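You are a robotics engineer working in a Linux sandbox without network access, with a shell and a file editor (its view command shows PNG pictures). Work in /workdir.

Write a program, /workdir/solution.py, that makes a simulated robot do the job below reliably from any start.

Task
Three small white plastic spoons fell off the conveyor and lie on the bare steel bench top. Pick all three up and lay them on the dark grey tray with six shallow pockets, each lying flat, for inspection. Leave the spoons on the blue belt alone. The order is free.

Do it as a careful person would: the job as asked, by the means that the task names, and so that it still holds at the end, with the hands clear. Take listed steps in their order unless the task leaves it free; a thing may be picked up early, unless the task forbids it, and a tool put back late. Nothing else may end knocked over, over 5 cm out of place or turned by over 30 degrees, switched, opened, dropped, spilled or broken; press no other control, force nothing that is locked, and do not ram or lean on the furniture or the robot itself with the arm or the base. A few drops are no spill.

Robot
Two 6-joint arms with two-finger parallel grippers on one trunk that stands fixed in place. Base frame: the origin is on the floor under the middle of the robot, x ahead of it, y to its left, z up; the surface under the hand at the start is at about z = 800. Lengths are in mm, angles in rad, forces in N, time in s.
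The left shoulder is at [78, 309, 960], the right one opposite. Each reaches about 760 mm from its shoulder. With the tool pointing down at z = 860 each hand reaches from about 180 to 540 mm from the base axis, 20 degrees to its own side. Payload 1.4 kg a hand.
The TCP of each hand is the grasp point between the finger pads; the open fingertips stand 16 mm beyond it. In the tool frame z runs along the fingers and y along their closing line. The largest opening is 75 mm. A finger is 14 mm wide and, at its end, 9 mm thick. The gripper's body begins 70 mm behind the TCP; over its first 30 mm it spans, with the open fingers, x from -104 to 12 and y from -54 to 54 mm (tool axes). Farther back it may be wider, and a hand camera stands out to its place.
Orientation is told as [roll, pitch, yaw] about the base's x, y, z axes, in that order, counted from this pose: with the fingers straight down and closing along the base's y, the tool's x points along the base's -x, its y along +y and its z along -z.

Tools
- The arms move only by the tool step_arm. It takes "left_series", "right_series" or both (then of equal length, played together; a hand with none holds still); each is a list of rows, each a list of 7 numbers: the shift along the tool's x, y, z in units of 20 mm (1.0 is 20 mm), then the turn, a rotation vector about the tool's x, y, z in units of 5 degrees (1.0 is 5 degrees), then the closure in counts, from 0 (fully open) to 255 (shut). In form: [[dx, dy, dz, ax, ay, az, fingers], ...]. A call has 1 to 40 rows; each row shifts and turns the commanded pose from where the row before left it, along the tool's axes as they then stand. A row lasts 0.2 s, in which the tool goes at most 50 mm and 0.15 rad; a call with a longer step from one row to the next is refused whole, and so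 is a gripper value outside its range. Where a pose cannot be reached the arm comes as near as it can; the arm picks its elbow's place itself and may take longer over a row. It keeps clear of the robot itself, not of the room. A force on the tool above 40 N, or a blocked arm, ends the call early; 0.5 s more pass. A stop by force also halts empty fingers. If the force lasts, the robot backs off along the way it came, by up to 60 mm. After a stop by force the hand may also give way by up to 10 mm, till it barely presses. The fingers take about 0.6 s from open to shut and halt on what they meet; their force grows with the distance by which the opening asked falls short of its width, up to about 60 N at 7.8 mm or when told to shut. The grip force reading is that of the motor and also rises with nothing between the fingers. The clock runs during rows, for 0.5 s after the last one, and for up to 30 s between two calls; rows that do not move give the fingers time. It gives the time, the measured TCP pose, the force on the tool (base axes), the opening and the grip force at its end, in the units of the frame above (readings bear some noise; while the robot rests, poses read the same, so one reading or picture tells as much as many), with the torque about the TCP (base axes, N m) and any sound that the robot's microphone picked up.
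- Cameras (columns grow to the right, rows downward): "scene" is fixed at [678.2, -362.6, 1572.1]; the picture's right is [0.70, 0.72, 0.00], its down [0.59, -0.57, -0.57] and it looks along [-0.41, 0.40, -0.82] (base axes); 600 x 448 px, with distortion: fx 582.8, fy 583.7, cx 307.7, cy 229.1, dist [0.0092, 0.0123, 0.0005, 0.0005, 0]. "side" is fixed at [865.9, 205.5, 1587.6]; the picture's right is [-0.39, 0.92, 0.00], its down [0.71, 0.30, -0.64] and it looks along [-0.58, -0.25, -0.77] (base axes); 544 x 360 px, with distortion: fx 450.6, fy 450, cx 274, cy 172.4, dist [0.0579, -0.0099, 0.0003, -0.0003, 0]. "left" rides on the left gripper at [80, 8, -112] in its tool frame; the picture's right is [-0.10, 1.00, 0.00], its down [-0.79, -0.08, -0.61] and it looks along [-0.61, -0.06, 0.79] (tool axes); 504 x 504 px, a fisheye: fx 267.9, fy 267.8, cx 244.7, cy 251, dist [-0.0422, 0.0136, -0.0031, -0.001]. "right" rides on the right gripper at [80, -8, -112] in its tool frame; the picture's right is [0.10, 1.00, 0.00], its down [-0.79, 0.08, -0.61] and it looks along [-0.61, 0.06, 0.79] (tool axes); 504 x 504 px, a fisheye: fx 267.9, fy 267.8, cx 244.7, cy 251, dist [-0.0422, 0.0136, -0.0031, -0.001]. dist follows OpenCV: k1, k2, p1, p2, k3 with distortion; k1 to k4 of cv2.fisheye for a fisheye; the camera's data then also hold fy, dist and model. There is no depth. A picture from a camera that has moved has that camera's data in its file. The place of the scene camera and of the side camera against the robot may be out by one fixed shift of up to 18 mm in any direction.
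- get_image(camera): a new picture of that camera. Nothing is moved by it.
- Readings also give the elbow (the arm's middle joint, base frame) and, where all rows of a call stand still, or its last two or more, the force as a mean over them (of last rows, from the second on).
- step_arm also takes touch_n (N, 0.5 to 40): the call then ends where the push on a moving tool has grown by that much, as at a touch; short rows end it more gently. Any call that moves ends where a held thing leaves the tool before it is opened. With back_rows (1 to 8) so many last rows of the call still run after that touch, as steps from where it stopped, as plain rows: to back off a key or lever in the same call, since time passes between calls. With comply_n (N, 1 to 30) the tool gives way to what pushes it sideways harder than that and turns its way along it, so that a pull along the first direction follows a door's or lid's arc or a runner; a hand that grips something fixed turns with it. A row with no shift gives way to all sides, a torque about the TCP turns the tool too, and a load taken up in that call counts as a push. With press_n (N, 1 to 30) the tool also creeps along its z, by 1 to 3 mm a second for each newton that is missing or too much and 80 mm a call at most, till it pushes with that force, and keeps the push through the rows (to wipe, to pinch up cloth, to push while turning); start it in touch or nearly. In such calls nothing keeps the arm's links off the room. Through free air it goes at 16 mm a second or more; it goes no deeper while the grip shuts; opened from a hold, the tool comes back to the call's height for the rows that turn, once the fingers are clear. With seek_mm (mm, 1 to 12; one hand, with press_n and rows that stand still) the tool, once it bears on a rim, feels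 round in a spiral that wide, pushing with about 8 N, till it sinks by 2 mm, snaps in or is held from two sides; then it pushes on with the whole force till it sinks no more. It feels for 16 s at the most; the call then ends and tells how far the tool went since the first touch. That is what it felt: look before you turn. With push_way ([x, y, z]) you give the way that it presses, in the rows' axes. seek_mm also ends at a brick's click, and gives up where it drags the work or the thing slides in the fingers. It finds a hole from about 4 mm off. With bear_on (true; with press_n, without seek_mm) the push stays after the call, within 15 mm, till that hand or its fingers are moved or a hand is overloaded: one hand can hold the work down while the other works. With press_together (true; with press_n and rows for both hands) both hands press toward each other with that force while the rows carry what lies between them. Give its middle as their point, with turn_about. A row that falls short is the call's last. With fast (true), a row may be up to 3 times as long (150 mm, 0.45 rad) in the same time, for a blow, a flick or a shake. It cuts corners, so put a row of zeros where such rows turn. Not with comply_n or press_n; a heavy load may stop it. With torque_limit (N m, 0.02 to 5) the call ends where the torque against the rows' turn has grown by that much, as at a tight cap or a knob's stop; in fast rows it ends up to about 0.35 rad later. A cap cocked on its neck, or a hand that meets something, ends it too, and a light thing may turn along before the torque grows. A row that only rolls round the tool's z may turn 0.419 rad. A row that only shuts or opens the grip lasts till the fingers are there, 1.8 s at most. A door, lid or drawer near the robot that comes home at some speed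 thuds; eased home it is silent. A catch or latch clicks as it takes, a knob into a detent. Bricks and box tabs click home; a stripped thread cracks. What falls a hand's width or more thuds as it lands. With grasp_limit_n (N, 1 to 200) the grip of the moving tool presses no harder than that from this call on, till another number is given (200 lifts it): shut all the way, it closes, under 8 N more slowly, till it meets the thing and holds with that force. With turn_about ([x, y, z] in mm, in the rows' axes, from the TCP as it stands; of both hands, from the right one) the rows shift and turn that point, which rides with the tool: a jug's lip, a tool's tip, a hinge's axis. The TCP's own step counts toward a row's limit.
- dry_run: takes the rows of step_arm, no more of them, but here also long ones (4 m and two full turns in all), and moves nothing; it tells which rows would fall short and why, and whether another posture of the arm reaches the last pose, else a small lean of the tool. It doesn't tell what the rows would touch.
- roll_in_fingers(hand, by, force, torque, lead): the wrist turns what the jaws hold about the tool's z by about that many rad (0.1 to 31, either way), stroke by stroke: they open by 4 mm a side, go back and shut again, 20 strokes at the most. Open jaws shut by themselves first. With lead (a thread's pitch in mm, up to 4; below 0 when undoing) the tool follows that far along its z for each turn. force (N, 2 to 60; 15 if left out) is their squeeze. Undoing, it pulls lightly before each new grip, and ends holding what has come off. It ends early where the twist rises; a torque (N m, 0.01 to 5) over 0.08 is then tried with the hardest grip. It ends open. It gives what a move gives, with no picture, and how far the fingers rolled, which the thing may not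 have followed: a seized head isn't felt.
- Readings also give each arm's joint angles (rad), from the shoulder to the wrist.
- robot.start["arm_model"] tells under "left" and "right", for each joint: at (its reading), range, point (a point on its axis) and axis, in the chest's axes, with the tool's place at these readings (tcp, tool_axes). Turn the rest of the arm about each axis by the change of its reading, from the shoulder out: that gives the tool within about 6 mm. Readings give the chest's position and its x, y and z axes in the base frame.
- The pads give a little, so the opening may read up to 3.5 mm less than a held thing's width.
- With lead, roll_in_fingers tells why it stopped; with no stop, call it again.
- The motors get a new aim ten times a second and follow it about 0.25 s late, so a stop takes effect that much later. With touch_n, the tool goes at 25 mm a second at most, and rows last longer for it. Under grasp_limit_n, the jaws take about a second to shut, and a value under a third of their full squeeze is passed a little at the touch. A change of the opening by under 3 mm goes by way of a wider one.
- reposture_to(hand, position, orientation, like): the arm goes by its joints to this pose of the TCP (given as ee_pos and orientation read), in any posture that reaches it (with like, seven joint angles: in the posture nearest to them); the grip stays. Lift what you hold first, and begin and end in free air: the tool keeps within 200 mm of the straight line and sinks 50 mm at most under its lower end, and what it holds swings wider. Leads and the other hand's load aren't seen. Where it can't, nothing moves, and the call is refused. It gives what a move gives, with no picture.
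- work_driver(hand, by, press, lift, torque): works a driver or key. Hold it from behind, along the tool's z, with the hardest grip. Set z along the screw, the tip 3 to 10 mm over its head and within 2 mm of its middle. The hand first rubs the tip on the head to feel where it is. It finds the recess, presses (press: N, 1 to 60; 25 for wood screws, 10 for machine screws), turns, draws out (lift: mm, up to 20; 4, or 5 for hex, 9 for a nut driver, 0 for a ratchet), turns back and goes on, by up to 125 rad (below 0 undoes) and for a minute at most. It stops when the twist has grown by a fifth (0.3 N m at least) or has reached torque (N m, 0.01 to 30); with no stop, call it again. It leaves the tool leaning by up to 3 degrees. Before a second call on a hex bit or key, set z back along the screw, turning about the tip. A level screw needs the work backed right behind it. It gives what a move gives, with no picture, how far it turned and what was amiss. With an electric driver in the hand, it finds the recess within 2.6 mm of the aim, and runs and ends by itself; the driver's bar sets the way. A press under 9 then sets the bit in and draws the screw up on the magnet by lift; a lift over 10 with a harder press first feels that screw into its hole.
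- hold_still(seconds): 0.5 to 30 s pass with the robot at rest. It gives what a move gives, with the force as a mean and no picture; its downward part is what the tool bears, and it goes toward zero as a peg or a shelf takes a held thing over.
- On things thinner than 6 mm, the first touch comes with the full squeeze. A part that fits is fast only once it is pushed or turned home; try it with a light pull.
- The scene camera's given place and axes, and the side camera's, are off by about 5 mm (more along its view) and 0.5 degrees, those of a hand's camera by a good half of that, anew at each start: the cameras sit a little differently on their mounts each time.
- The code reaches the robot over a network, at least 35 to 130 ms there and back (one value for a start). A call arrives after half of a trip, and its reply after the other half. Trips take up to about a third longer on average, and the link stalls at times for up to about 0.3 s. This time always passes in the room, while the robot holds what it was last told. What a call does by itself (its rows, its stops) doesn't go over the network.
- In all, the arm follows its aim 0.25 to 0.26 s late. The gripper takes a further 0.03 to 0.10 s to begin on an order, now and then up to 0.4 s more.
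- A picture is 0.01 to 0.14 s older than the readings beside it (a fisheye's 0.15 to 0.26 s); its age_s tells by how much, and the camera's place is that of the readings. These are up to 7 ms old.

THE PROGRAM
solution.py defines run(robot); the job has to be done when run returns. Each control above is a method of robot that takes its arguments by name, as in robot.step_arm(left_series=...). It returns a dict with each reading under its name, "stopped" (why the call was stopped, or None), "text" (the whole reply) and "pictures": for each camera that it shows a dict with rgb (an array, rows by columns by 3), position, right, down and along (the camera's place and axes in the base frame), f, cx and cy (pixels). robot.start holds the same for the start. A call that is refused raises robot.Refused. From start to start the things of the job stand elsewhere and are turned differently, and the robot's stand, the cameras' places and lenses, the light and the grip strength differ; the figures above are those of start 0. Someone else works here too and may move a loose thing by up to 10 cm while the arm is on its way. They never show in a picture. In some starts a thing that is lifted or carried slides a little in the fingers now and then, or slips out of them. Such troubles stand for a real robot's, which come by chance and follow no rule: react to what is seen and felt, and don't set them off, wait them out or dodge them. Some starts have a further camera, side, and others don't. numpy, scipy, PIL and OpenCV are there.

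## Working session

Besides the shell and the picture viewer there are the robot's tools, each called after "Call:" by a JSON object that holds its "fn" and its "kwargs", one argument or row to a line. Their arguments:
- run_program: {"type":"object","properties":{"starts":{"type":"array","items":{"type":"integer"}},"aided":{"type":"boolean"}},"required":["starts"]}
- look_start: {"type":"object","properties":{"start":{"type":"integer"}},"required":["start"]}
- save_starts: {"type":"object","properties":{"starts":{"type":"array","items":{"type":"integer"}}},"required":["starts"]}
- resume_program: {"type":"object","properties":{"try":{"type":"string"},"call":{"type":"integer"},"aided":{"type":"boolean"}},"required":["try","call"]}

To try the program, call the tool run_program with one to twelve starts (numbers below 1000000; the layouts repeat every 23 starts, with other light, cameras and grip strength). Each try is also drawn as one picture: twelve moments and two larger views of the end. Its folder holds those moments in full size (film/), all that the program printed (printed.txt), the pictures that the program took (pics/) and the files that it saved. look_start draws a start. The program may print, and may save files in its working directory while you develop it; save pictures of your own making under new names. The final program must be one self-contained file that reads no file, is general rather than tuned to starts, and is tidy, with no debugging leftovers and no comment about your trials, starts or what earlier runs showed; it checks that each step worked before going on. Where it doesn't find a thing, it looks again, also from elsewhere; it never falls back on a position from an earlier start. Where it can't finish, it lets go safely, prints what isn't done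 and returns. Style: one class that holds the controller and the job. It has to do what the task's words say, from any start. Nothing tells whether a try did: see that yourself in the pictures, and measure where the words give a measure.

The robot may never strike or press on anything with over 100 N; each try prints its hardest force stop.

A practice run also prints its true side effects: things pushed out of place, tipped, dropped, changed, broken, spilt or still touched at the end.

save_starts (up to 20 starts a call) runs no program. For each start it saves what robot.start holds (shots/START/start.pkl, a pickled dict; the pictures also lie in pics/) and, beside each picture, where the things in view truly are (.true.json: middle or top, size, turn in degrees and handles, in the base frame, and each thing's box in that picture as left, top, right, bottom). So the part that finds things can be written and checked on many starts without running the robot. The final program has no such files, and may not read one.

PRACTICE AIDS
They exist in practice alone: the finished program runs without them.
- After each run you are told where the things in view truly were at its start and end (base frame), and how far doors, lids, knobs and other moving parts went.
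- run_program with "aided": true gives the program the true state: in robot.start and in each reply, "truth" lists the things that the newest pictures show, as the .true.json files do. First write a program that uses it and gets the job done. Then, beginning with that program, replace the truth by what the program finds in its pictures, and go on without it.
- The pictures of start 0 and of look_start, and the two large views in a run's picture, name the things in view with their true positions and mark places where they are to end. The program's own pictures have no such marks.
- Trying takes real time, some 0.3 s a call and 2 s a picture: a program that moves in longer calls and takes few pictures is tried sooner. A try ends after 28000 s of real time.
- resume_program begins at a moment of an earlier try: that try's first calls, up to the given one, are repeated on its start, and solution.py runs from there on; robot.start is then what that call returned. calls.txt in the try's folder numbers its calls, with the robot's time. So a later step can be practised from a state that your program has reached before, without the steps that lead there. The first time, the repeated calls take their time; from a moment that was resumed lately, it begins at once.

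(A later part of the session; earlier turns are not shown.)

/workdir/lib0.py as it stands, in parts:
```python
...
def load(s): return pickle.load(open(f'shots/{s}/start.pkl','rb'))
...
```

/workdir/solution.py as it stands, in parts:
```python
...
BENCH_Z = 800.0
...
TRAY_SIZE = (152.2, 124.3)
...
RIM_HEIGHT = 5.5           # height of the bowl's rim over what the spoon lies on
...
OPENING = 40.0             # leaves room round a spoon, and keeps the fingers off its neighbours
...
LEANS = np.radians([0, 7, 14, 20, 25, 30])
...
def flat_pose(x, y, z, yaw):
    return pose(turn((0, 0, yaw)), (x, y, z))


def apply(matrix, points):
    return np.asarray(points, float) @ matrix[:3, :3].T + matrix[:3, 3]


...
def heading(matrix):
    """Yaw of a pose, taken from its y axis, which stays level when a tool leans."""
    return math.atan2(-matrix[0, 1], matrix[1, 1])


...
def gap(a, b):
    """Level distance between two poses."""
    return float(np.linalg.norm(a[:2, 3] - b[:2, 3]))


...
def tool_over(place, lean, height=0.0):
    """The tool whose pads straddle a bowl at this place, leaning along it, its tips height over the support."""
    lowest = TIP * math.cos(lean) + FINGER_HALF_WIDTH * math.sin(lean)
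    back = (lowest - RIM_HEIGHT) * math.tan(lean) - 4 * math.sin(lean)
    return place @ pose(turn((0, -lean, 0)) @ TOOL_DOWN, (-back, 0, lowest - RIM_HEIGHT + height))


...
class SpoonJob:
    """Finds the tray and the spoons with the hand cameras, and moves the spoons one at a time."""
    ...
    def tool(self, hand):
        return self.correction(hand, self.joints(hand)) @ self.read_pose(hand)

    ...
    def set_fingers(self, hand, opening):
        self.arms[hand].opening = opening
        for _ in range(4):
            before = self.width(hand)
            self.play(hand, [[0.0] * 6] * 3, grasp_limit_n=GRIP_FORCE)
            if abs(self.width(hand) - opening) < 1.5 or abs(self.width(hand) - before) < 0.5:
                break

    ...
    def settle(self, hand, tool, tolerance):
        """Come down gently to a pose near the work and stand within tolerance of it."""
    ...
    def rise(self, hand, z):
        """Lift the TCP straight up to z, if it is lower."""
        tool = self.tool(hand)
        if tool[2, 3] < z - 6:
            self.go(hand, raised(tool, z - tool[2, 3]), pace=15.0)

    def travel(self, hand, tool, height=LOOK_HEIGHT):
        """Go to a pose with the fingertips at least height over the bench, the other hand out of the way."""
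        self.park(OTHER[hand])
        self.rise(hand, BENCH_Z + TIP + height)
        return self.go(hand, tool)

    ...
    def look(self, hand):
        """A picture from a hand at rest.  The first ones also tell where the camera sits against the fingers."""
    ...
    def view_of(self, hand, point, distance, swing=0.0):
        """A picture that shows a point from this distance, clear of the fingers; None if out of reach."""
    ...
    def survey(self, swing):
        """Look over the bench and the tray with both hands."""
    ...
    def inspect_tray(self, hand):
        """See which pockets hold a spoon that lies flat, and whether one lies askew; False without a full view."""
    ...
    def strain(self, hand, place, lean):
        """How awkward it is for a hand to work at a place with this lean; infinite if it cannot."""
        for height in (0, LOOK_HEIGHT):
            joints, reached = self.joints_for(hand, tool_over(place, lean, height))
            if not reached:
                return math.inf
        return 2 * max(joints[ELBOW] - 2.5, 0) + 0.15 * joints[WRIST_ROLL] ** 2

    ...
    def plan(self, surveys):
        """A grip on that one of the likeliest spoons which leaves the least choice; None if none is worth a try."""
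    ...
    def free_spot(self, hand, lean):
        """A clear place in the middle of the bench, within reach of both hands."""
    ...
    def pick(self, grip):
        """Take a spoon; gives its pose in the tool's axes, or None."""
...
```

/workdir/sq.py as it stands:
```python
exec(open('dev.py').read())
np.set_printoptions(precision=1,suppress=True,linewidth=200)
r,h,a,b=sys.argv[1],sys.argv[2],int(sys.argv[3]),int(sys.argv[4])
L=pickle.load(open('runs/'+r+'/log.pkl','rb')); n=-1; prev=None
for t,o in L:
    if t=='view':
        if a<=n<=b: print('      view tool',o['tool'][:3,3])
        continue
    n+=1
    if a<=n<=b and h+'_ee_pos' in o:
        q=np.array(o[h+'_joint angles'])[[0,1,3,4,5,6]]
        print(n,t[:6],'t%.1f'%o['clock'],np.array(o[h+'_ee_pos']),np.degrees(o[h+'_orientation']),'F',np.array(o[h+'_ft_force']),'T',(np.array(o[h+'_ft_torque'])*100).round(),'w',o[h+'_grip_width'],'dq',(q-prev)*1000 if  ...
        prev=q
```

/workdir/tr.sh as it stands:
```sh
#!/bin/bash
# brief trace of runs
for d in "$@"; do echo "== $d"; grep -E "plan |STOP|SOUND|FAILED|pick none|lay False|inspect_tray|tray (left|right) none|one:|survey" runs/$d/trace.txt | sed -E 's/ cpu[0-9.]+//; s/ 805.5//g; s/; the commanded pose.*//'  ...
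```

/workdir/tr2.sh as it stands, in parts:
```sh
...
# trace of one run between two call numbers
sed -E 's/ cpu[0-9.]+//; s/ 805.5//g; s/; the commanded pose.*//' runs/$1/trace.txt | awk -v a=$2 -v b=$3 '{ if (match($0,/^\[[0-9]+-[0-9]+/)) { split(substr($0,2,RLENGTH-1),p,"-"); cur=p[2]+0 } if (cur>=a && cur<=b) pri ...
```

View /workdir/runs/010_start2/film.png

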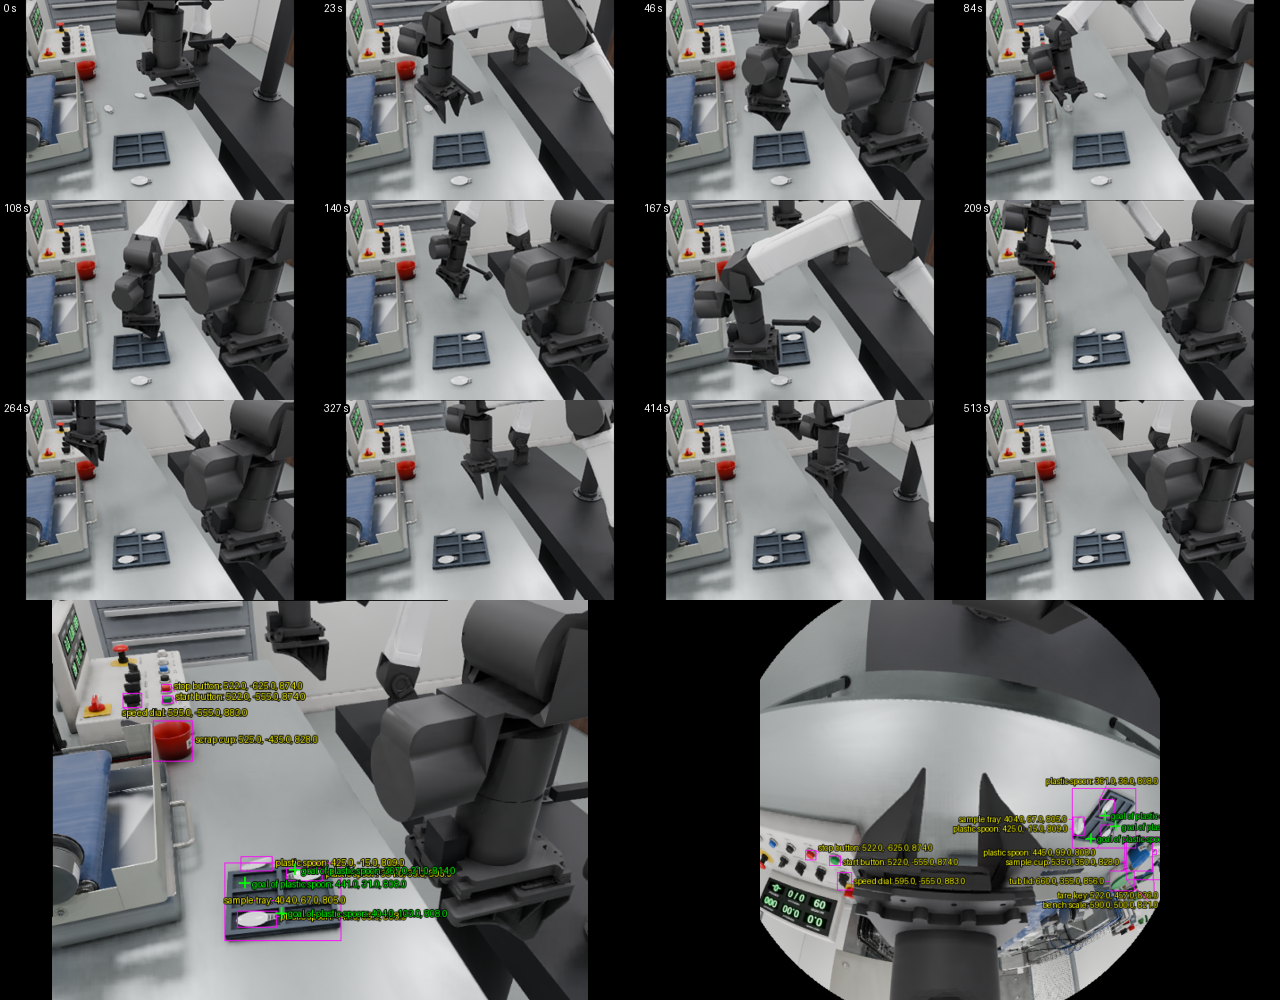

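```bash
cd /workdir && for r in 008_start1 008_start16 009_start16 010_start2; do echo == $r; grep -B7 -A5 "left the tool" runs/$r/trace.txt | sed -E 's/ cpu[0-9.]+//; s/ 805.5//g' | cut -c1-170; done; python sq.py 010_start2 right 101 107; python - <<'E'
import pickle
L=pickle.load(open('/workdir/runs/010_start2/log.pkl','rb'))
for t,o in L[::-1]:
    if o.get('truth'):
        s=[x for x in o['truth'] if x['name']=='plastic spoon' and x['centre'][2]<830]
        if len(s)>=3:
            for x in s: print(x)
            break
E
```

```text
== 008_start1
[83-83 t135] note_spoons (578.9 425.2 -31)0.31/0 (286.1 -184.9 162)0.73/0 (396.4 -180.7 152)0.79/1
[83-89 t143] settle [-0.3  0.8 -1.1] [ 0.2 -0.1  0.1] deg F [1.7, 0.7, -0.4]
     match 0.53 (397.2 -182.7 152) moved (-1.6 1.4 0.0 0)
[91-99 t151] touch_down h 0.9 [-0.   0.4 -1. ] [-0.7  1.8  0. ] deg F [-0.5, 0.2, 2.6]
     match 0.50 (396.7 -183.0 149) moved (0.3 0.5 0.0 -3)
[101-102 t155] set_fingers right 0 -> 25.1 f 14.1 at (396.0 -183.4 818.0 -28)
[79-102 t155] pick [ 2.9  0.  12.2]
   STOP 104 stopped in row 8 (right hand): the held thing left the tool; the commanded pose is now the measured one
[103-104 t159] go FAILED right (408.2 46.3 852.9 -6) [ 2.4 23.3  2.4] [-0.  -0.1  2.4] deg
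[102-106 t160] lay False
[107-108 t163] set_fingers right 40.0 -> 39.8 f 0.1 at (406.9 23.3 876.4 -8)
[112-112 t167] note_spoons (578.9 425.2 -31)0.31/0 (286.1 -184.9 162)0.73/0 (418.0 -21.9 -147)0.60/0 (460.3 2.1 26)0.33/0
[116-116 t173] measure_tray right q0.99 n223 d233 (452.9 82.0 810.8 174) tilt [ 0.  -0.2]
--
[170-170 t248] measure_tray left none
[174-174 t254] measure_tray left q1.00 n218 d249 (454.3 83.1 811.0 175) tilt [ 0.  -0.1]
     match 0.81 (410.4 85.2 839.6 175) moved (0.1 0.0 0.0 1)
[177-177 t258] measure_tray left none
[181-181 t264] measure_tray left q1.00 n218 d251 (453.5 81.3 811.1 174) tilt [ 0.  -0.1]
     match 0.81 (410.3 85.5 839.2 174) moved (0.1 -0.2 0.0 -0)
[184-184 t267] measure_tray left none
   STOP 186 stopped in row 4 (left hand): the held thing left the tool; the commanded pose is now the measured one
[185-186 t272] go FAILED left (462.5 76.3 948.1 -29) [26.5 -4.3 22.9] [ -1.5  -5.1 -13.4] deg
[189-189 t274] measure_tray left q0.94 n179 d245 (453.3 81.0 811.4 174) tilt [-0.   0.2]
[166-192 t277] lay False
[193-194 t280] set_fingers left 40.0 -> 40.0 f 0.0 at (410.6 84.4 869.0 -3)
[198-198 t284] note_spoons (578.9 425.2 -31)0.31/0 (459.3 0.0 24)0.32/0 (425.8 119.6 814.6 180)0.65/0T
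--
[201-201 t288] plan left (511.4 74.8 814.5 -67) turned -0 lean 14 open 40 cost 0.84
[202-204 t297] settle [ 0.5  0.8 -0.7] [-0.   0.1  0. ] deg F [6.0, -2.5, 0.5]
     match 0.75 (511.3 75.8 814.5 -63) moved (-0.9 0.3 0.0 4)
[206-213 t305] touch_down h 2.6 [-1.5  1.  -2.9] [0.4 1.  0. ] deg F [-2.6, 0.1, -0.8]
     match 0.79 (510.4 74.1 814.5 -63) moved (1.1 -1.5 0.0 -0)
[215-216 t308] set_fingers left 0 -> 24.7 f 11.2 at (511.6 75.6 830.3 -63)
[201-216 t308] pick [ 3.4 -0.  15.4]
   STOP 217 stopped in row 2 (left hand): the held thing left the tool; the commanded pose is now the measured one
[216-217 t310] go FAILED left (511.6 75.6 851.0 -63) [ 3.1 -1.5 14.4] [-0.4 -0.7 -0. ] deg
[216-220 t313] lay False
[221-222 t316] set_fingers left 40.0 -> 40.2 f 0.1 at (492.5 41.2 874.0 -5)
[226-226 t320] note_spoons (578.9 425.2 -31)0.31/0 (459.3 0.0 24)0.32/0 (400.2 47.7 814.5 158)0.88/0T
[229-229 t324] measure_tray left q0.93 n233 d231 (454.3 83.5 811.1 175) tilt [-0.1 -0.1]
== 008_start16
[89-89 t134] measure_tray left q0.99 n257 d259 (502.8 -107.0 810.3 6) tilt [0.1 0.1]
     match 0.82 (467.4 -71.0 837.2 6) moved (0.3 0.1 0.0 -0)
[92-92 t138] measure_tray left q0.89 n179 d193 (500.5 -108.8 811.2 6) tilt [0.1 0.2]
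[92-99 t144] settle [-1.2 -0.4 -1.5] [ 0.7  0.7 -0. ] deg F [-3.1, 2.9, 1.1]
     match 0.83 (466.3 -72.9 820.3 6) moved (-0.5 0.2 -0.0 -0)
[101-101 t145] measure_tray left none
[105-105 t152] measure_tray left q0.99 n257 d253 (503.3 -106.3 810.5 6) tilt [0.1 0.1]
   STOP 106 stopped in row 7 (left hand): the held thing left the tool; the commanded pose is now the measured one
[65-109 t158] lay False
   STOP 110 stopped in row 1 (left hand): the held thing left the tool; the commanded pose is now the measured one
[109-110 t159] go FAILED left (463.8 -67.7 871.0 -1) [-0.5  0.2 23.4] [0.1 0.1 0. ] deg
[110-111 t160] set_fingers left 40.0 -> 40.0 f 0.0 at (464.1 -68.0 847.4 -1)
[115-115 t165] note_spoons (334.6 -133.9 135)0.74/0 (427.5 -293.2 -114)0.71/0
[119-119 t170] measure_tray left q1.00 n223 d232 (502.6 -106.8 810.5 6) tilt [0.1 0. ]
[115-119 t170] inspect_tray True seated [2] blocked [2] (334.6 -133.9 135)0.74/0 (427.5 -293.2 -114)0.71/0
--
     match 0.83 (462.6 -121.8 843.2 -174) moved (0.2 0.1 -0.0 -0)
[247-247 t340] measure_tray right none
[251-251 t345] measure_tray right q0.97 n213 d252 (500.9 -116.1 811.1 6) tilt [0. 0.]
     match 0.83 (462.0 -122.1 840.8 -174) moved (0.3 -0.3 -0.0 -0)
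[255-255 t350] measure_tray right none
[259-259 t356] measure_tray right q0.96 n214 d248 (500.9 -116.1 811.1 6) tilt [0. 0.]
[183-259 t356] lay False
   STOP 260 stopped in row 6 (right hand): the held thing left the tool; the commanded pose is now the measured one
[259-260 t358] go FAILED right (370.0 0.0 851.0 -0) [-41.6  42.8 -34.2] [-1.2  7.2 -8.5] deg
[260-261 t360] set_fingers right 38.0 -> 38.0 f 0.0 at (411.9 -43.8 885.5 8)
[261-262 t361] set_fingers right 40.0 -> 40.0 f 0.1 at (412.4 -43.6 885.8 8)
[266-266 t365] note_spoons (462.8 -152.3 815.0 -169)0.89/0T
[269-269 t369] measure_tray right q0.97 n213 d233 (500.7 -115.6 811.1 6) tilt [-0.  0.]
== 009_start16
[87-87 t130] note_spoons (332.0 -133.8 134)0.76/1 (427.1 -294.1 -113)0.68/0 (179.3 -6.1 130)0.34/0 (183.6 -105.2 173)0.31/0
[87-89 t133] settle [0.2 0.6 0.7] [ 0.   0.6 -0.5] deg F [-2.3, -1.9, 0.9]
     match 0.78 (332.3 -133.8 135) moved (-0.3 -0.2 0.0 1)
[91-97 t140] touch_down h 2.0 [-0.4 -0.4 -2.2] [-0.9  2.5  0.1] deg F [1.2, 0.8, 1.2]
     match 0.70 (331.0 -132.4 807.5 134) moved (2.0 -0.1 0.0 -1)
[99-101 t145] set_fingers right 0 -> 24.7 f 12.1 at (331.6 -133.0 817.8 -45)
[83-101 t145] pick [ 1.1 -0.  10.3]
   STOP 103 stopped in row 6 (right hand): the held thing left the tool; the commanded pose is now the measured one
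[102-103 t148] go FAILED right (466.5 -150.1 850.0 6) [57.9 -7.7  1.8] [-0.8 -0.2 22.9] deg
[101-106 t150] lay False
[107-108 t153] set_fingers right 40.0 -> 39.9 f 0.1 at (408.4 -142.1 875.6 -17)
[113-113 t158] note_spoons (427.1 -294.1 -113)0.68/0 (179.3 -6.1 130)0.34/0 (183.6 -105.2 173)0.31/0 (401.2 -162.8 155)0.72/0
[116-116 t162] measure_tray right q0.98 n276 d234 (501.8 -107.5 810.8 5) tilt [0.  0.1]
== 010_start2
[86-86 t125] note_spoons (445.8 175.5 -16)0.80/0 (202.3 7.9 165)0.31/0 (367.4 -208.9 -46)0.69/1 (547.5 -187.0 -99)0.37/0
[86-88 t129] settle [ 0.3 -0.2  0.5] [-0.2  0.2  0. ] deg F [-1.0, -0.6, 1.0]
     match 0.72 (367.6 -207.6 -46) moved (-0.8 1.1 0.0 -1)
[90-98 t136] touch_down h 1.4 [ 0.  -0.5 -1.5] [-0.9  2.6  0. ] deg F [-1.8, -0.1, 0.7]
     match 0.73 (367.2 -207.4 806.9 -46) moved (-0.4 -0.1 0.0 -0)
[100-102 t141] set_fingers right 0 -> 24.9 f 14.0 at (366.9 -206.2 818.2 -46)
[83-102 t141] pick [ 2.   0.  11.1]
   STOP 104 stopped in row 9 (right hand): the held thing left the tool; the commanded pose is now the measured one
[102-106 t146] lay False
[107-108 t148] set_fingers right 40.0 -> 40.1 f 0.1 at (452.0 21.1 864.3 -9)
[113-113 t153] note_spoons (445.8 175.5 -16)0.80/0 (202.3 7.9 165)0.31/0 (547.5 -187.0 -99)0.37/0 (450.5 -8.6 18)0.36/0
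[116-116 t157] measure_tray right q1.00 n278 d237 (419.8 71.3 810.8 171) tilt [-0.   0.1]
[113-116 t157] inspect_tray True seated [5] blocked [5] (445.8 175.5 -16)0.80/0 (202.3 7.9 165)0.31/0 (547.5 -187.0 -99)0.37/0 (450.5 -8.6 18)0.36/0
101 step_a t139.6 [ 345.4 -213.3  813.7] [ -2.3 -12.4 -46.8] F [-0.4  0.1  1.6] T [ 2.  8. -3.] w 24.9 dq 
102 step_a t140.8 [ 345.4 -213.3  813.6] [ -2.3 -12.4 -46.8] F [-1.3  0.1  1.7] T [3. 5. 0.] w 24.9 dq [0. 0. 0. 0. 0. 0.]
103 step_a t142.1 [ 343.8 -214.2  843.1] [ -2.1 -12.4 -47. ] F [ 0.6  0.5 -4. ] T [ 7. -6.  1.] w 24.9 dq [ -2. -71. -44. 112.  -2.   0.]
104 step_a t144.8 [440.6   6.6 844.8] [ -1.6 -11.2 -10. ] F [8.3 6.  1.1] T [-5.  9.  5.] w 13.7 dq [  387.   743. -1207.   422.   -45.  -260.]
105 hold_s t145.9 [440.3   7.  844.5] [ -1.7 -11.1  -9.9] F [-3.3 -2.7 -0.9] T [ 0. -4.  0.] w 0.0 dq [ 0.  2. -4.  2.  0. -2.]
      view tool [453.8  22.8 850.2]
107 step_a t147.0 [438.6   5.6 858.4] [ -2.2 -10.6  -9.8] F [ 3.7  3.  -0.7] T [-3. -2. -8.] w 0.0 dq [  0.   4. -61.  72.   0.   0.]
{'name': 'plastic spoon', 'centre': [445.0, 99.0, 808.0], 'size': [52.0, 26.0, 6.0], 'yaw': -9.0, 'tilt': 0, 'foot_top_z': [805.0, 811.0]}
{'name': 'plastic spoon', 'centre': [361.0, 36.0, 808.0], 'size': [52.0, 26.0, 6.0], 'yaw': 170.0, 'tilt': 0, 'foot_top_z': [805.0, 811.0]}
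{'name': 'plastic spoon', 'centre': [425.0, -15.0, 809.0], 'size': [52.0, 26.0, 6.0], 'yaw': 18.0, 'tilt': 159, 'foot_top_z': [797.0, 820.0]}
```

```bash
cd /workdir && cat > harness_drop.py <<'E'


# ======== practice harness: drop spoons on purpose and photograph what results
def _true_spoons(j):
    out = {}
    for cam in ('scene', 'left', 'right'):
        t = j.robot.get_image(camera=cam).get('truth', [])
        for x in t:
            if x['name'] == 'plastic spoon' and x['centre'][2] < 830 and x['centre'][0] < 610: out[tuple(x['centre'])] = x
        tr = [x for x in t if x['name'] == 'sample tray']
        if tr: j._truetray = tr[0]
    return list(out.values())
def _work(j):
    rng = np.random.default_rng(int(abs(j.reading['right_ee_pos'][0] * 1000 + j.reading['left_ee_pos'][1] * 10)))
    j.survey(0.0); j.checked = j.inspect_tray('right')
    for k in range(3):
        j.loose = [s for s in j.loose if s.score > 0.5 and not s.on_tray and not getattr(s, 'used', 0)]
        j.seated = []
        grip = j.plan(1)
        if not grip: break
        hand = grip.hand
        before = {tuple(x['centre']) for x in _true_spoons(j)}
        held = j.pick(grip)
        if held is None: continue
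        mode = ('high', 'edge', 'edge')[k]
        yaw = heading(j.tool(hand))
        for _ in range(200):
            if mode == 'high':
                p = j.free_spot(hand, grip.lean)[:3, 3]; h = 70; lean = math.radians(35)
            else:
                ax = rng.integers(2); q = rng.uniform(-1, 1, 2) * np.array(TRAY_SIZE) / 2; q[ax] = rng.choice([-1, 1]) * (TRAY_SIZE[ax] / 2 + rng.uniform(-8, 12))
                p = apply(j.tray, (*q, 0)); h = 35; lean = grip.lean
            yaw = rng.uniform(-1, 1)
            place = flat_pose(p[0], p[1], BENCH_Z + RIM_HEIGHT, yaw)
            if j.strain(hand, place, lean) < math.inf: break
        j.travel(hand, tool_over(place, lean, h), 35)
        j.set_fingers(hand, OPENING)
        j.rise(hand, 900)
        j.inspect_tray(hand)
        new = [x for x in _true_spoons(j) if tuple(x['centre']) not in before]
        print('DROP', mode, new)
        if not new: continue
        x = min(new, key=lambda x: math.dist(x['centre'][:2], p[:2]))
        off = j.tray[:2, 3] - j._truetray['centre'][:2]
        c = np.array(x['centre'][:2]) + off
        for sw in (0, 0.8, -0.6): j.view_of(hand, c, 225, sw)
        for tn in (0, math.pi / 2, math.pi, -math.pi / 2):
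            place = flat_pose(*c, BENCH_Z + RIM_HEIGHT, math.radians(x['yaw']) + tn)
            for lean in LEANS:
                if j.strain(hand, place, lean) < 1.0:
                    j.travel(hand, tool_over(place, lean, 55)); j.look(hand)
                    j.settle(hand, tool_over(place, lean, 24), 1.5); j.look(hand)
                    break
        j.rise(hand, 900)
        for s in j.loose: s.used = gap(s.pose, place) < 40 or getattr(s, 'used', 0)
SpoonJob.work = _work
E
cat src/[a-d]_*.py src/z_dev.py harness_drop.py > solution.py; python -c "import ast;ast.parse(open('solution.py').read())"
```

```text
(no output)
```

Call:
{"fn": "run_program", "kwargs": {
  "starts": [13,14,15,17,18,19,21,22],
  "aided": true
}}

```text
start 13: the program ran to its end; ended at 177 s after 132 calls; force stops 0; side effects: none; picture: runs/011_start13/film.png
truly, at the start (base frame, mm): plastic spoon middle [317.0, 291.0, 803.0], turned -99.0 degrees; sample tray middle [342.0, 67.0, 805.0], turned 157.0 degrees; plastic spoon middle [340.0, -209.0, 803.0], turned 59.0 degrees; plastic spoon middle [285.0, -120.0, 803.0], turned -132.0 degrees; catch tray middle [654.0, -71.0, 825.0], turned -90.0 degrees; scrap cup middle [575.0, -385.0, 828.0], turned -90.0 degrees; sample cup middle [521.0, 400.0, 828.0], turned -90.0 degrees; measuring wheel middle [715.0, 94.0, 932.0], turned to -0.0 degrees (shut 0.0, open 360.0)
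truly, at the end (base frame, mm): plastic spoon middle [317.0, 291.0, 803.0], turned -99.0 degrees; sample tray middle [342.0, 67.0, 805.0], turned 157.0 degrees; plastic spoon middle [409.0, -229.0, 803.0], turned 58.0 degrees; plastic spoon middle [276.0, 100.0, 814.0], turned 45.0 degrees; sample cup middle [521.0, 400.0, 828.0], turned -90.0 degrees; tare key middle [508.0, 507.0, 836.0], slid to -0.0 (shut 0.0, open 2.0); scrap cup middle [575.0, -385.0, 828.0], turned -90.0 degrees; start button middle [572.0, -505.0, 874.0], slid to -0.0 (shut 0.0, open 4.0); tub lid middle [646.0, 405.0, 856.0], turned -90.0 degrees; stop button middle [572.0, -575.0, 874.0], slid to -0.0 (shut 0.0, open 4.0); bench scale middle [576.0, 550.0, 821.0], turned -90.0 degrees; batch tub middle [646.0, 405.0, 829.0], turned -90.0 degrees; speed dial middle [645.0, -505.0, 883.0], turned to 0.0 degrees (shut 0.0, open 120.0)
truly, parts that move: measuring wheel turns from 0 (shut) to 360 (open) degrees: -0 at the start, -0 to -0 on the way, -0 at the end; start button slides from 0 (shut) to 4 (open) mm: -0 at the start, -0 to -0 on the way, -0 at the end; stop button slides from 0 (shut) to 4 (open) mm: -0 at the start, -0 to -0 on the way, -0 at the end; speed dial turns from 0 (shut) to 120 (open) degrees: 0 at the start, 0 to 0 on the way, 0 at the end; tare key slides from 0 (shut) to 2 (open) mm: -0 at the start, -0 to -0 on the way, -0 at the end; encoder arm turns from 0 (shut) to 100 (open) degrees: -0 at the start, -0 to -0 on the way, -0 at the end; direction switch turns from 0 (shut) to 60 (open) degrees: 0 at the start, 0 to 0 on the way, 0 at the end
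Not done: only 0 of 3 spoons were seen lying flat in pockets of the tray.

start 14: the program ran to its end; ended at 246 s after 192 calls; force stops 0; side effects: spoon was dropped, not set down; picture: runs/011_start14/film.png
truly, at the start (base frame, mm): plastic spoon middle [341.0, 210.0, 803.0], turned -131.0 degrees; sample tray middle [381.0, -8.0, 805.0], turned -33.0 degrees; plastic spoon middle [528.0, -102.0, 803.0], turned 105.0 degrees; plastic spoon middle [387.0, -236.0, 803.0], turned 12.0 degrees; tare key middle [554.0, 457.0, 836.0], slid to -0.0 (shut 0.0, open 2.0); sample cup middle [567.0, 350.0, 828.0], turned -90.0 degrees; scrap cup middle [625.0, -435.0, 828.0], turned -90.0 degrees; catch tray middle [704.0, -121.0, 825.0], turned -90.0 degrees; bench scale middle [622.0, 500.0, 821.0], turned -90.0 degrees; batch card middle [572.0, 675.0, 801.0], turned -86.0 degrees; start button middle [622.0, -555.0, 874.0], slid to -0.0 (shut 0.0, open 4.0)
truly, at the end (base frame, mm): plastic spoon middle [323.0, 70.0, 803.0], turned -136.0 degrees; sample tray middle [381.0, -8.0, 805.0], turned -33.0 degrees; plastic spoon middle [383.0, -158.0, 803.0], turned -172.0 degrees; plastic spoon middle [387.0, -236.0, 803.0], turned 12.0 degrees; sample cup middle [567.0, 350.0, 828.0], turned -90.0 degrees; tare key middle [554.0, 457.0, 836.0], slid to -0.0 (shut 0.0, open 2.0); scrap cup middle [625.0, -435.0, 828.0], turned -90.0 degrees; bench scale middle [622.0, 500.0, 821.0], turned -90.0 degrees; start button middle [622.0, -555.0, 874.0], slid to -0.0 (shut 0.0, open 4.0)
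truly, parts that move: tare key slides from 0 (shut) to 2 (open) mm: -0 at the start, -0 to -0 on the way, -0 at the end; start button slides from 0 (shut) to 4 (open) mm: -0 at the start, -0 to -0 on the way, -0 at the end; encoder arm turns from 0 (shut) to 100 (open) degrees: -0 at the start, -0 to -0 on the way, -0 at the end; measuring wheel turns from 0 (shut) to 360 (open) degrees: -0 at the start, -0 to -0 on the way, -0 at the end
Not done: only 0 of 3 spoons were seen lying flat in pockets of the tray.

start 15: the program ran to its end; ended at 259 s after 194 calls; force stops 0; side effects: spoon was dropped, not set down; picture: runs/011_start15/film.png
truly, at the start (base frame, mm): plastic spoon middle [332.0, 113.0, 803.0], turned -24.0 degrees; sample tray middle [357.0, -36.0, 805.0], turned 135.0 degrees; plastic spoon middle [461.0, -191.0, 803.0], turned -39.0 degrees; plastic spoon middle [337.0, -204.0, 803.0], turned -159.0 degrees; sample cup middle [523.0, 350.0, 828.0], turned -90.0 degrees; scrap cup middle [575.0, -435.0, 828.0], turned -90.0 degrees; measuring wheel middle [715.0, 44.0, 932.0], turned to -0.0 degrees (shut 0.0, open 360.0); encoder arm middle [731.0, 81.0, 929.0], turned to -0.0 degrees (shut 0.0, open 100.0); start button middle [572.0, -555.0, 874.0], slid to -0.0 (shut 0.0, open 4.0); catch tray middle [654.0, -121.0, 825.0], turned -90.0 degrees; tare key middle [510.0, 457.0, 836.0], slid to -0.0 (shut 0.0, open 2.0); tub lid middle [648.0, 355.0, 856.0], turned -90.0 degrees; batch tub middle [648.0, 355.0, 829.0], turned -90.0 degrees; scorched spoon middle [664.0, -456.0, 807.0], turned 86.0 degrees
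truly, at the end (base frame, mm): plastic spoon middle [360.0, 45.0, 814.0], turned 50.0 degrees; sample tray middle [357.0, -36.0, 805.0], turned 135.0 degrees; plastic spoon middle [440.0, -159.0, 803.0], turned -2.0 degrees; plastic spoon middle [297.0, -248.0, 803.0], turned -157.0 degrees; sample cup middle [523.0, 350.0, 828.0], turned -90.0 degrees; tare key middle [510.0, 457.0, 836.0], slid to -0.0 (shut 0.0, open 2.0); scrap cup middle [575.0, -435.0, 828.0], turned -90.0 degrees; start button middle [572.0, -555.0, 874.0], slid to -0.0 (shut 0.0, open 4.0); bench scale middle [578.0, 500.0, 821.0], turned -90.0 degrees; tub lid middle [648.0, 355.0, 856.0], turned -90.0 degrees; batch tub middle [648.0, 355.0, 829.0], turned -90.0 degrees; stop button middle [572.0, -625.0, 874.0], slid to -0.0 (shut 0.0, open 4.0)
truly, parts that move: measuring wheel turns from 0 (shut) to 360 (open) degrees: -0 at the start, -0 to -0 on the way, -0 at the end; encoder arm turns from 0 (shut) to 100 (open) degrees: -0 at the start, -0 to -0 on the way, -0 at the end; start button slides from 0 (shut) to 4 (open) mm: -0 at the start, -0 to -0 on the way, -0 at the end; tare key slides from 0 (shut) to 2 (open) mm: -0 at the start, -0 to -0 on the way, -0 at the end; speed dial turns from 0 (shut) to 120 (open) degrees: 0 at the start, 0 to 0 on the way, 0 at the end; stop button slides from 0 (shut) to 4 (open) mm: -0 at the start, -0 to -0 on the way, -0 at the end
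Not done: only 0 of 3 spoons were seen lying flat in pockets of the tray.

start 17: the program ran to its end; ended at 259 s after 209 calls; force stops 0; side effects: none; picture: runs/011_start17/film.png
truly, at the start (base frame, mm): plastic spoon middle [350.0, 135.0, 803.0], turned 110.0 degrees; sample tray middle [323.0, -30.0, 805.0], turned 73.0 degrees; plastic spoon middle [271.0, -306.0, 803.0], turned 97.0 degrees; plastic spoon middle [287.0, -172.0, 803.0], turned -98.0 degrees; sample cup middle [486.0, 300.0, 828.0], turned -90.0 degrees; scrap cup middle [525.0, -485.0, 828.0], turned -90.0 degrees; measuring wheel middle [665.0, -6.0, 932.0], turned to -0.0 degrees (shut 0.0, open 360.0); catch tray middle [604.0, -171.0, 825.0], turned -90.0 degrees; encoder arm middle [681.0, 32.0, 929.0], turned to -0.0 degrees (shut 0.0, open 100.0); start button middle [522.0, -605.0, 874.0], slid to -0.0 (shut 0.0, open 4.0); tare key middle [473.0, 407.0, 836.0], slid to -0.0 (shut 0.0, open 2.0)
truly, at the end (base frame, mm): plastic spoon middle [265.0, -11.0, 814.0], turned -157.0 degrees; sample tray middle [323.0, -30.0, 805.0], turned 74.0 degrees; plastic spoon middle [270.0, -366.0, 803.0], turned 105.0 degrees; plastic spoon middle [426.0, 20.0, 803.0], turned 138.0 degrees; tare key middle [473.0, 407.0, 836.0], slid to -0.0 (shut 0.0, open 2.0); sample cup middle [486.0, 300.0, 828.0], turned -90.0 degrees; scrap cup middle [525.0, -485.0, 828.0], turned -90.0 degrees; bench scale middle [541.0, 450.0, 821.0], turned -90.0 degrees; tub lid middle [611.0, 305.0, 856.0], turned -90.0 degrees; batch tub middle [611.0, 305.0, 829.0], turned -90.0 degrees; start button middle [522.0, -605.0, 874.0], slid to -0.0 (shut 0.0, open 4.0); batch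 card middle [491.0, 625.0, 801.0], turned -86.0 degrees; catch tray middle [604.0, -171.0, 825.0], turned -90.0 degrees; scorched spoon middle [614.0, -506.0, 807.0], turned 86.0 degrees
truly, parts that move: measuring wheel turns from 0 (shut) to 360 (open) degrees: -0 at the start, -0 to -0 on the way, -0 at the end; encoder arm turns from 0 (shut) to 100 (open) degrees: -0 at the start, -0 to -0 on the way, -0 at the end; start button slides from 0 (shut) to 4 (open) mm: -0 at the start, -0 to -0 on the way, -0 at the end; tare key slides from 0 (shut) to 2 (open) mm: -0 at the start, -0 to -0 on the way, -0 at the end; pressure knob turns from 0 (shut) to 180 (open) degrees: 180 at the start, 180 to 180 on the way, 180 at the end; speed dial turns from 0 (shut) to 120 (open) degrees: 0 at the start, 0 to 0 on the way, 0 at the end
Not done: only 0 of 3 spoons were seen lying flat in pockets of the tray.

start 18: the program ran to its end; ended at 265 s after 218 calls; force stops 1, the hardest at 40 N; side effects: none; picture: runs/011_start18/film.png
truly, at the start (base frame, mm): plastic spoon middle [403.0, 229.0, 803.0], turned -117.0 degrees; sample tray middle [387.0, -1.0, 805.0], turned -10.0 degrees; plastic spoon middle [497.0, -137.0, 803.0], turned -25.0 degrees; plastic spoon middle [360.0, -236.0, 803.0], turned -114.0 degrees; tare key middle [562.0, 434.0, 836.0], slid to -0.0 (shut 0.0, open 2.0); sample cup middle [575.0, 327.0, 828.0], turned -90.0 degrees; catch tray middle [654.0, -171.0, 825.0], turned -90.0 degrees; bench scale middle [630.0, 477.0, 821.0], turned -90.0 degrees; batch card middle [580.0, 652.0, 801.0], turned -86.0 degrees; measuring wheel middle [715.0, -6.0, 932.0], turned to -0.0 degrees (shut 0.0, open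 360.0)
truly, at the end (base frame, mm): plastic spoon middle [499.0, 104.0, 803.0], turned 22.0 degrees; sample tray middle [387.0, -1.0, 805.0], turned -10.0 degrees; plastic spoon middle [497.0, -137.0, 803.0], turned -25.0 degrees; plastic spoon middle [419.0, -41.0, 812.0], turned 173.0 degrees; tare key middle [562.0, 434.0, 836.0], slid to -0.0 (shut 0.0, open 2.0); sample cup middle [575.0, 327.0, 828.0], turned -90.0 degrees; scrap cup middle [575.0, -485.0, 828.0], turned -90.0 degrees; start button middle [572.0, -605.0, 874.0], slid to -0.0 (shut 0.0, open 4.0); bench scale middle [630.0, 477.0, 821.0], turned -90.0 degrees
truly, parts that move: tare key slides from 0 (shut) to 2 (open) mm: -0 at the start, -0 to -0 on the way, -0 at the end; measuring wheel turns from 0 (shut) to 360 (open) degrees: -0 at the start, -0 to -0 on the way, -0 at the end; start button slides from 0 (shut) to 4 (open) mm: -0 at the start, -0 to -0 on the way, -0 at the end; encoder arm turns from 0 (shut) to 100 (open) degrees: -0 at the start, -0 to -0 on the way, -0 at the end
Not done: only 0 of 3 spoons were seen lying flat in pockets of the tray.

start 19: the program ran to its end; ended at 311 s after 252 calls; force stops 0; side effects: spoon was dropped, not set down; picture: runs/011_start19/film.png
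truly, at the start (base frame, mm): plastic spoon middle [425.0, 184.0, 803.0], turned -87.0 degrees; sample tray middle [405.0, 70.0, 805.0], turned -7.0 degrees; plastic spoon middle [348.0, -238.0, 803.0], turned -129.0 degrees; plastic spoon middle [408.0, -53.0, 803.0], turned 88.0 degrees; tare key middle [485.0, 507.0, 836.0], slid to -0.0 (shut 0.0, open 2.0); sample cup middle [498.0, 400.0, 828.0], turned -90.0 degrees; bench scale middle [553.0, 550.0, 821.0], turned -90.0 degrees; tub lid middle [623.0, 405.0, 856.0], turned -90.0 degrees; batch card middle [503.0, 725.0, 801.0], turned -86.0 degrees; catch tray middle [654.0, -71.0, 825.0], turned -90.0 degrees; scrap cup middle [575.0, -385.0, 828.0], turned -90.0 degrees; batch tub middle [623.0, 405.0, 829.0], turned -90.0 degrees
truly, at the end (base frame, mm): plastic spoon middle [354.0, 139.0, 814.0], turned 44.0 degrees; sample tray middle [405.0, 70.0, 805.0], turned -7.0 degrees; plastic spoon middle [305.0, 41.0, 803.0], turned -102.0 degrees; plastic spoon middle [389.0, -123.0, 803.0], turned 23.0 degrees; sample cup middle [498.0, 400.0, 828.0], turned -90.0 degrees; tare key middle [485.0, 507.0, 836.0], slid to -0.0 (shut 0.0, open 2.0); scrap cup middle [575.0, -385.0, 828.0], turned -90.0 degrees; start button middle [572.0, -505.0, 874.0], slid to -0.0 (shut 0.0, open 4.0); tub lid middle [623.0, 405.0, 856.0], turned -90.0 degrees; bench scale middle [553.0, 550.0, 821.0], turned -90.0 degrees; batch tub middle [623.0, 405.0, 829.0], turned -90.0 degrees; stop button middle [572.0, -575.0, 874.0], slid to -0.0 (shut 0.0, open 4.0); speed dial middle [645.0, -505.0, 883.0], turned to 0.0 degrees (shut 0.0, open 120.0)
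truly, parts that move: tare key slides from 0 (shut) to 2 (open) mm: -0 at the start, -0 to -0 on the way, -0 at the end; start button slides from 0 (shut) to 4 (open) mm: -0 at the start, -0 to -0 on the way, -0 at the end; stop button slides from 0 (shut) to 4 (open) mm: -0 at the start, -0 to -0 on the way, -0 at the end; speed dial turns from 0 (shut) to 120 (open) degrees: 0 at the start, 0 to 0 on the way, 0 at the end; measuring wheel turns from 0 (shut) to 360 (open) degrees: -0 at the start, -0 to -0 on the way, -0 at the end; encoder arm turns from 0 (shut) to 100 (open) degrees: -0 at the start, -0 to -0 on the way, -0 at the end
Not done: only 0 of 3 spoons were seen lying flat in pockets of the tray.

start 21: the program ran to its end; ended at 218 s after 187 calls; force stops 0; side effects: spoon was dropped, not set down; picture: runs/011_start21/film.png
truly, at the start (base frame, mm): plastic spoon middle [361.0, 173.0, 803.0], turned -115.0 degrees; sample tray middle [348.0, -52.0, 805.0], turned -92.0 degrees; plastic spoon middle [487.0, -250.0, 803.0], turned 5.0 degrees; plastic spoon middle [381.0, -271.0, 803.0], turned 16.0 degrees; tare key middle [512.0, 407.0, 836.0], slid to -0.0 (shut 0.0, open 2.0); sample cup middle [525.0, 300.0, 828.0], turned -90.0 degrees; bench scale middle [580.0, 450.0, 821.0], turned -90.0 degrees; batch card middle [530.0, 625.0, 801.0], turned -86.0 degrees; catch tray middle [654.0, -171.0, 825.0], turned -90.0 degrees; tub lid middle [650.0, 305.0, 856.0], turned -90.0 degrees; scrap cup middle [575.0, -485.0, 828.0], turned -90.0 degrees; batch tub middle [650.0, 305.0, 829.0], turned -90.0 degrees; measuring wheel middle [715.0, -6.0, 932.0], turned to -0.0 degrees (shut 0.0, open 360.0); pre-inked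 stamp middle [640.0, 650.0, 838.0], turned -90.0 degrees; plastic spoon middle [767.0, -159.0, 903.0], turned -125.0 degrees
truly, at the end (base frame, mm): plastic spoon middle [324.0, 98.0, 803.0], turned -115.0 degrees; sample tray middle [348.0, -52.0, 805.0], turned -92.0 degrees; plastic spoon middle [180.0, -59.0, 49.0], turned 16.0 degrees; plastic spoon middle [352.0, -142.0, 803.0], turned 178.0 degrees; tare key middle [512.0, 407.0, 836.0], slid to -0.0 (shut 0.0, open 2.0); sample cup middle [525.0, 300.0, 828.0], turned -90.0 degrees; bench scale middle [580.0, 450.0, 821.0], turned -90.0 degrees; scrap cup middle [575.0, -485.0, 828.0], turned -90.0 degrees; tub lid middle [650.0, 305.0, 856.0], turned -90.0 degrees; batch tub middle [650.0, 305.0, 829.0], turned -90.0 degrees; start button middle [572.0, -605.0, 874.0], slid to -0.0 (shut 0.0, open 4.0); batch card middle [530.0, 625.0, 801.0], turned -86.0 degrees
truly, parts that move: tare key slides from 0 (shut) to 2 (open) mm: -0 at the start, -0 to -0 on the way, -0 at the end; measuring wheel turns from 0 (shut) to 360 (open) degrees: -0 at the start, -0 to -0 on the way, -0 at the end; start button slides from 0 (shut) to 4 (open) mm: -0 at the start, -0 to -0 on the way, -0 at the end; encoder arm turns from 0 (shut) to 100 (open) degrees: -0 at the start, -0 to -0 on the way, -0 at the end; speed dial turns from 0 (shut) to 120 (open) degrees: 0 at the start, 0 to 0 on the way, 0 at the end
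Not done: only 0 of 3 spoons were seen lying flat in pockets of the tray.

start 22: the program ran to its end; ended at 319 s after 271 calls; force stops 0; side effects: spoon was dropped, not set down; picture: runs/011_start22/film.png
truly, at the start (base frame, mm): plastic spoon middle [466.0, 128.0, 803.0], turned -168.0 degrees; sample tray middle [295.0, 11.0, 805.0], turned 141.0 degrees; plastic spoon middle [399.0, -224.0, 803.0], turned -157.0 degrees; plastic spoon middle [325.0, -260.0, 803.0], turned 146.0 degrees; tare key middle [452.0, 457.0, 836.0], slid to -0.0 (shut 0.0, open 2.0); sample cup middle [465.0, 350.0, 828.0], turned -90.0 degrees; bench scale middle [520.0, 500.0, 821.0], turned -90.0 degrees; tub lid middle [590.0, 355.0, 856.0], turned -90.0 degrees; scrap cup middle [525.0, -435.0, 828.0], turned -90.0 degrees; catch tray middle [604.0, -121.0, 825.0], turned -90.0 degrees; batch tub middle [590.0, 355.0, 829.0], turned -90.0 degrees; batch card middle [470.0, 675.0, 801.0], turned -86.0 degrees; plastic spoon middle [717.0, -109.0, 903.0], turned -125.0 degrees; start button middle [522.0, -555.0, 874.0], slid to -0.0 (shut 0.0, open 4.0); scorched spoon middle [614.0, -456.0, 807.0], turned 86.0 degrees; inspection dish middle [645.0, -425.0, 808.0], turned -90.0 degrees
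truly, at the end (base frame, mm): plastic spoon middle [377.0, -34.0, 803.0], turned -109.0 degrees; sample tray middle [295.0, 11.0, 805.0], turned 141.0 degrees; plastic spoon middle [405.0, 38.0, 803.0], turned 119.0 degrees; plastic spoon middle [448.0, -50.0, 803.0], turned 127.0 degrees; sample cup middle [465.0, 350.0, 828.0], turned -90.0 degrees; tare key middle [452.0, 457.0, 836.0], slid to -0.0 (shut 0.0, open 2.0); scrap cup middle [525.0, -435.0, 828.0], turned -90.0 degrees; tub lid middle [590.0, 355.0, 856.0], turned -90.0 degrees; bench scale middle [520.0, 500.0, 821.0], turned -90.0 degrees; start button middle [522.0, -555.0, 874.0], slid to -0.0 (shut 0.0, open 4.0); batch tub middle [590.0, 355.0, 829.0], turned -90.0 degrees; stop button middle [522.0, -625.0, 874.0], slid to -0.0 (shut 0.0, open 4.0); speed dial middle [595.0, -555.0, 883.0], turned to 0.0 degrees (shut 0.0, open 120.0); scorched spoon middle [614.0, -456.0, 807.0], turned 86.0 degrees; inspection dish middle [645.0, -425.0, 808.0], turned -90.0 degrees; batch card middle [470.0, 675.0, 801.0], turned -86.0 degrees
truly, parts that move: tare key slides from 0 (shut) to 2 (open) mm: -0 at the start, -0 to -0 on the way, -0 at the end; start button slides from 0 (shut) to 4 (open) mm: -0 at the start, -0 to -0 on the way, -0 at the end; stop button slides from 0 (shut) to 4 (open) mm: -0 at the start, -0 to -0 on the way, -0 at the end; speed dial turns from 0 (shut) to 120 (open) degrees: 0 at the start, 0 to 0 on the way, 0 at the end; encoder arm turns from 0 (shut) to 100 (open) degrees: -0 at the start, -0 to -0 on the way, -0 at the end; measuring wheel turns from 0 (shut) to 360 (open) degrees: -0 at the start, -0 to -0 on the way, -0 at the end
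Not done: only 0 of 3 spoons were seen lying flat in pockets of the tray.
```

```bash
cd /workdir && grep -H -E "DROP|STOP|FAILED" runs/011_*/trace.txt | sed -E "s/runs\/011_//; s/\/trace.txt//; s/'name': 'plastic spoon', //g; s/'size': \[52.0, 26.0, 6.0\], //g" | cut -c1-260; W=150 ./tr.sh 011_start18 011_start13
```

```text
start13:DROP edge [{'centre': [276.0, 100.0, 814.0], 'yaw': 45.0, 'tilt': 2, 'foot_top_z': [810.0, 818.0]}]
start14:DROP high [{'centre': [383.0, -158.0, 803.0], 'yaw': -172.0, 'tilt': 0, 'foot_top_z': [800.0, 806.0]}]
start14:DROP edge [{'centre': [323.0, 70.0, 803.0], 'yaw': -136.0, 'tilt': 0, 'foot_top_z': [800.0, 806.0]}]
start15:DROP high [{'centre': [440.0, -159.0, 803.0], 'yaw': -2.0, 'tilt': 0, 'foot_top_z': [800.0, 806.0]}]
start15:DROP edge [{'centre': [360.0, 45.0, 814.0], 'yaw': 50.0, 'tilt': 0, 'foot_top_z': [811.0, 817.0]}]
start17:DROP edge [{'centre': [265.0, -11.0, 814.0], 'yaw': -157.0, 'tilt': 0, 'foot_top_z': [811.0, 817.0]}]
start17:DROP edge [{'centre': [426.0, 20.0, 803.0], 'yaw': 138.0, 'tilt': 0, 'foot_top_z': [800.0, 806.0]}]
start18:   STOP 69 stopped in row 12 (left hand): the held thing left the tool; the commanded pose is now the measured one
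start18:[68-69 t96 cpu0.0] go FAILED left (364.3 118.7 887.1 13) [  0.6 -15.2   4.6] [ 1.3 -4.  -6.3] deg
start18:DROP high [{'centre': [499.0, 104.0, 803.0], 'yaw': 22.0, 'tilt': 180, 'foot_top_z': [800.0, 806.0]}]
start18:DROP edge [{'centre': [419.0, -41.0, 812.0], 'yaw': 173.0, 'tilt': 164, 'foot_top_z': [804.0, 819.0]}]
start18:   STOP 189 stopped in row 7 (right hand): the force on the tool changed by as much as was asked; the commanded pose now lies on the row's line, as far along as t
start18:   STOP 215 stopped in row 1 (right hand): the force on the tool passed its limit at 40 N (the readings are from after the stop); the commanded pose is now the me
start19:DROP high [{'centre': [389.0, -123.0, 803.0], 'yaw': 23.0, 'tilt': 0, 'foot_top_z': [800.0, 806.0]}]
start19:DROP edge [{'centre': [305.0, 41.0, 803.0], 'yaw': -102.0, 'tilt': 0, 'foot_top_z': [800.0, 806.0]}]
start19:DROP edge [{'centre': [354.0, 139.0, 814.0], 'yaw': 44.0, 'tilt': 0, 'foot_top_z': [811.0, 817.0]}]
start21:DROP edge [{'centre': [352.0, -142.0, 803.0], 'yaw': 178.0, 'tilt': 0, 'foot_top_z': [800.0, 806.0]}]
start21:DROP edge [{'centre': [180.0, -59.0, 49.0], 'yaw': 16.0, 'tilt': 0, 'foot_top_z': [46.0, 52.0]}]
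start22:DROP high [{'centre': [448.0, -50.0, 803.0], 'yaw': 127.0, 'tilt': 0, 'foot_top_z': [800.0, 806.0]}]
start22:   STOP 110 stopped in row 3 (right hand): the arm was blocked (hand on something outside); the commanded pose is now the measured one
start22:DROP edge [{'centre': [405.0, 38.0, 803.0], 'yaw': 119.0, 'tilt': 180, 'foot_top_z': [800.0, 806.0]}]
start22:DROP edge [{'centre': [377.0, -34.0, 803.0], 'yaw': -109.0, 'tilt': 0, 'foot_top_z': [800.0, 806.0]}]
== 011_start18
[0-40 t50] survey (390.3 229.4 -116)0.77/0 (494.1 -137.3 -26)0.84/0 (348.5 -239.0 -114)0.71/0 (173.7 -0.2 133)0.36/0
[40-44 t65] inspect_tray True seated [] blocked [] (390.3 229.4 -116)0.77/0 (494.1 -137.3 -26)0.84/0 (348.5 -239.0 -114)0.71/0 (173.7 -0.2 133)0.36/0
[44-44 t65] plan left (390.3 229.4 -116) turned 180 lean 0 open 40 cost 0.24
   STOP 69 stopped in row 12 (left hand): the held thing left the tool
[68-69 t96] go FAILED left (364.3 118.7 887.1 13) [  0.6 -15.2   4.6] [ 1.3 -4.  -6.3] deg
[71-74 t102] inspect_tray True seated [] blocked [] (494.1 -137.3 -26)0.84/0 (348.5 -239.0 -114)0.71/0
[115-115 t148] plan right (348.5 -239.0 -114) turned 180 lean 0 open 40 cost 0.18
[144-148 t188] inspect_tray True seated [] blocked [2] (494.1 -137.3 -26)0.84/0 (403.2 -37.3 815.4 174)0.66/0T
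[179-179 t223] plan right (494.1 -137.3 -26) turned 0 lean 0 open 40 cost 0.19
   STOP 189 stopped in row 7 (right hand): the force on the tool changed by as much as was asked
   STOP 215 stopped in row 1 (right hand): the force on the tool passed its limit at 40 N (the readings are from after the stop)
[182-215 t260] pick none
Not done: only 0 of 3 spoons were seen lying flat in pockets of the tray.
== 011_start13
[0-41 t48] survey (294.6 295.8 -98)0.37/0 (270.0 -118.5 -131)0.75/0 (331.9 -198.8 60)0.66/0
[41-45 t64] inspect_tray True seated [] blocked [] (294.6 295.8 -98)0.37/0 (270.0 -118.5 -131)0.75/0 (331.9 -198.8 60)0.66/0
[45-45 t64] plan right (331.9 -198.8 60) turned -0 lean 0 open 40 cost 0.24
[48-55 t76] pick none
[55-55 t76] plan left (270.0 -118.5 -131) turned -0 lean 0 open 40 cost 0.17
[83-86 t119] inspect_tray True seated [] blocked [3, 4] (333.0 -200.2 60)0.59/1 (262.9 109.0 814.6 46)0.63/0T
[123-123 t163] plan right (333.0 -200.2 60) turned -0 lean 0 open 40 cost 0.24
[126-130 t173] pick none
Not done: only 0 of 3 spoons were seen lying flat in pockets of the tray.
```

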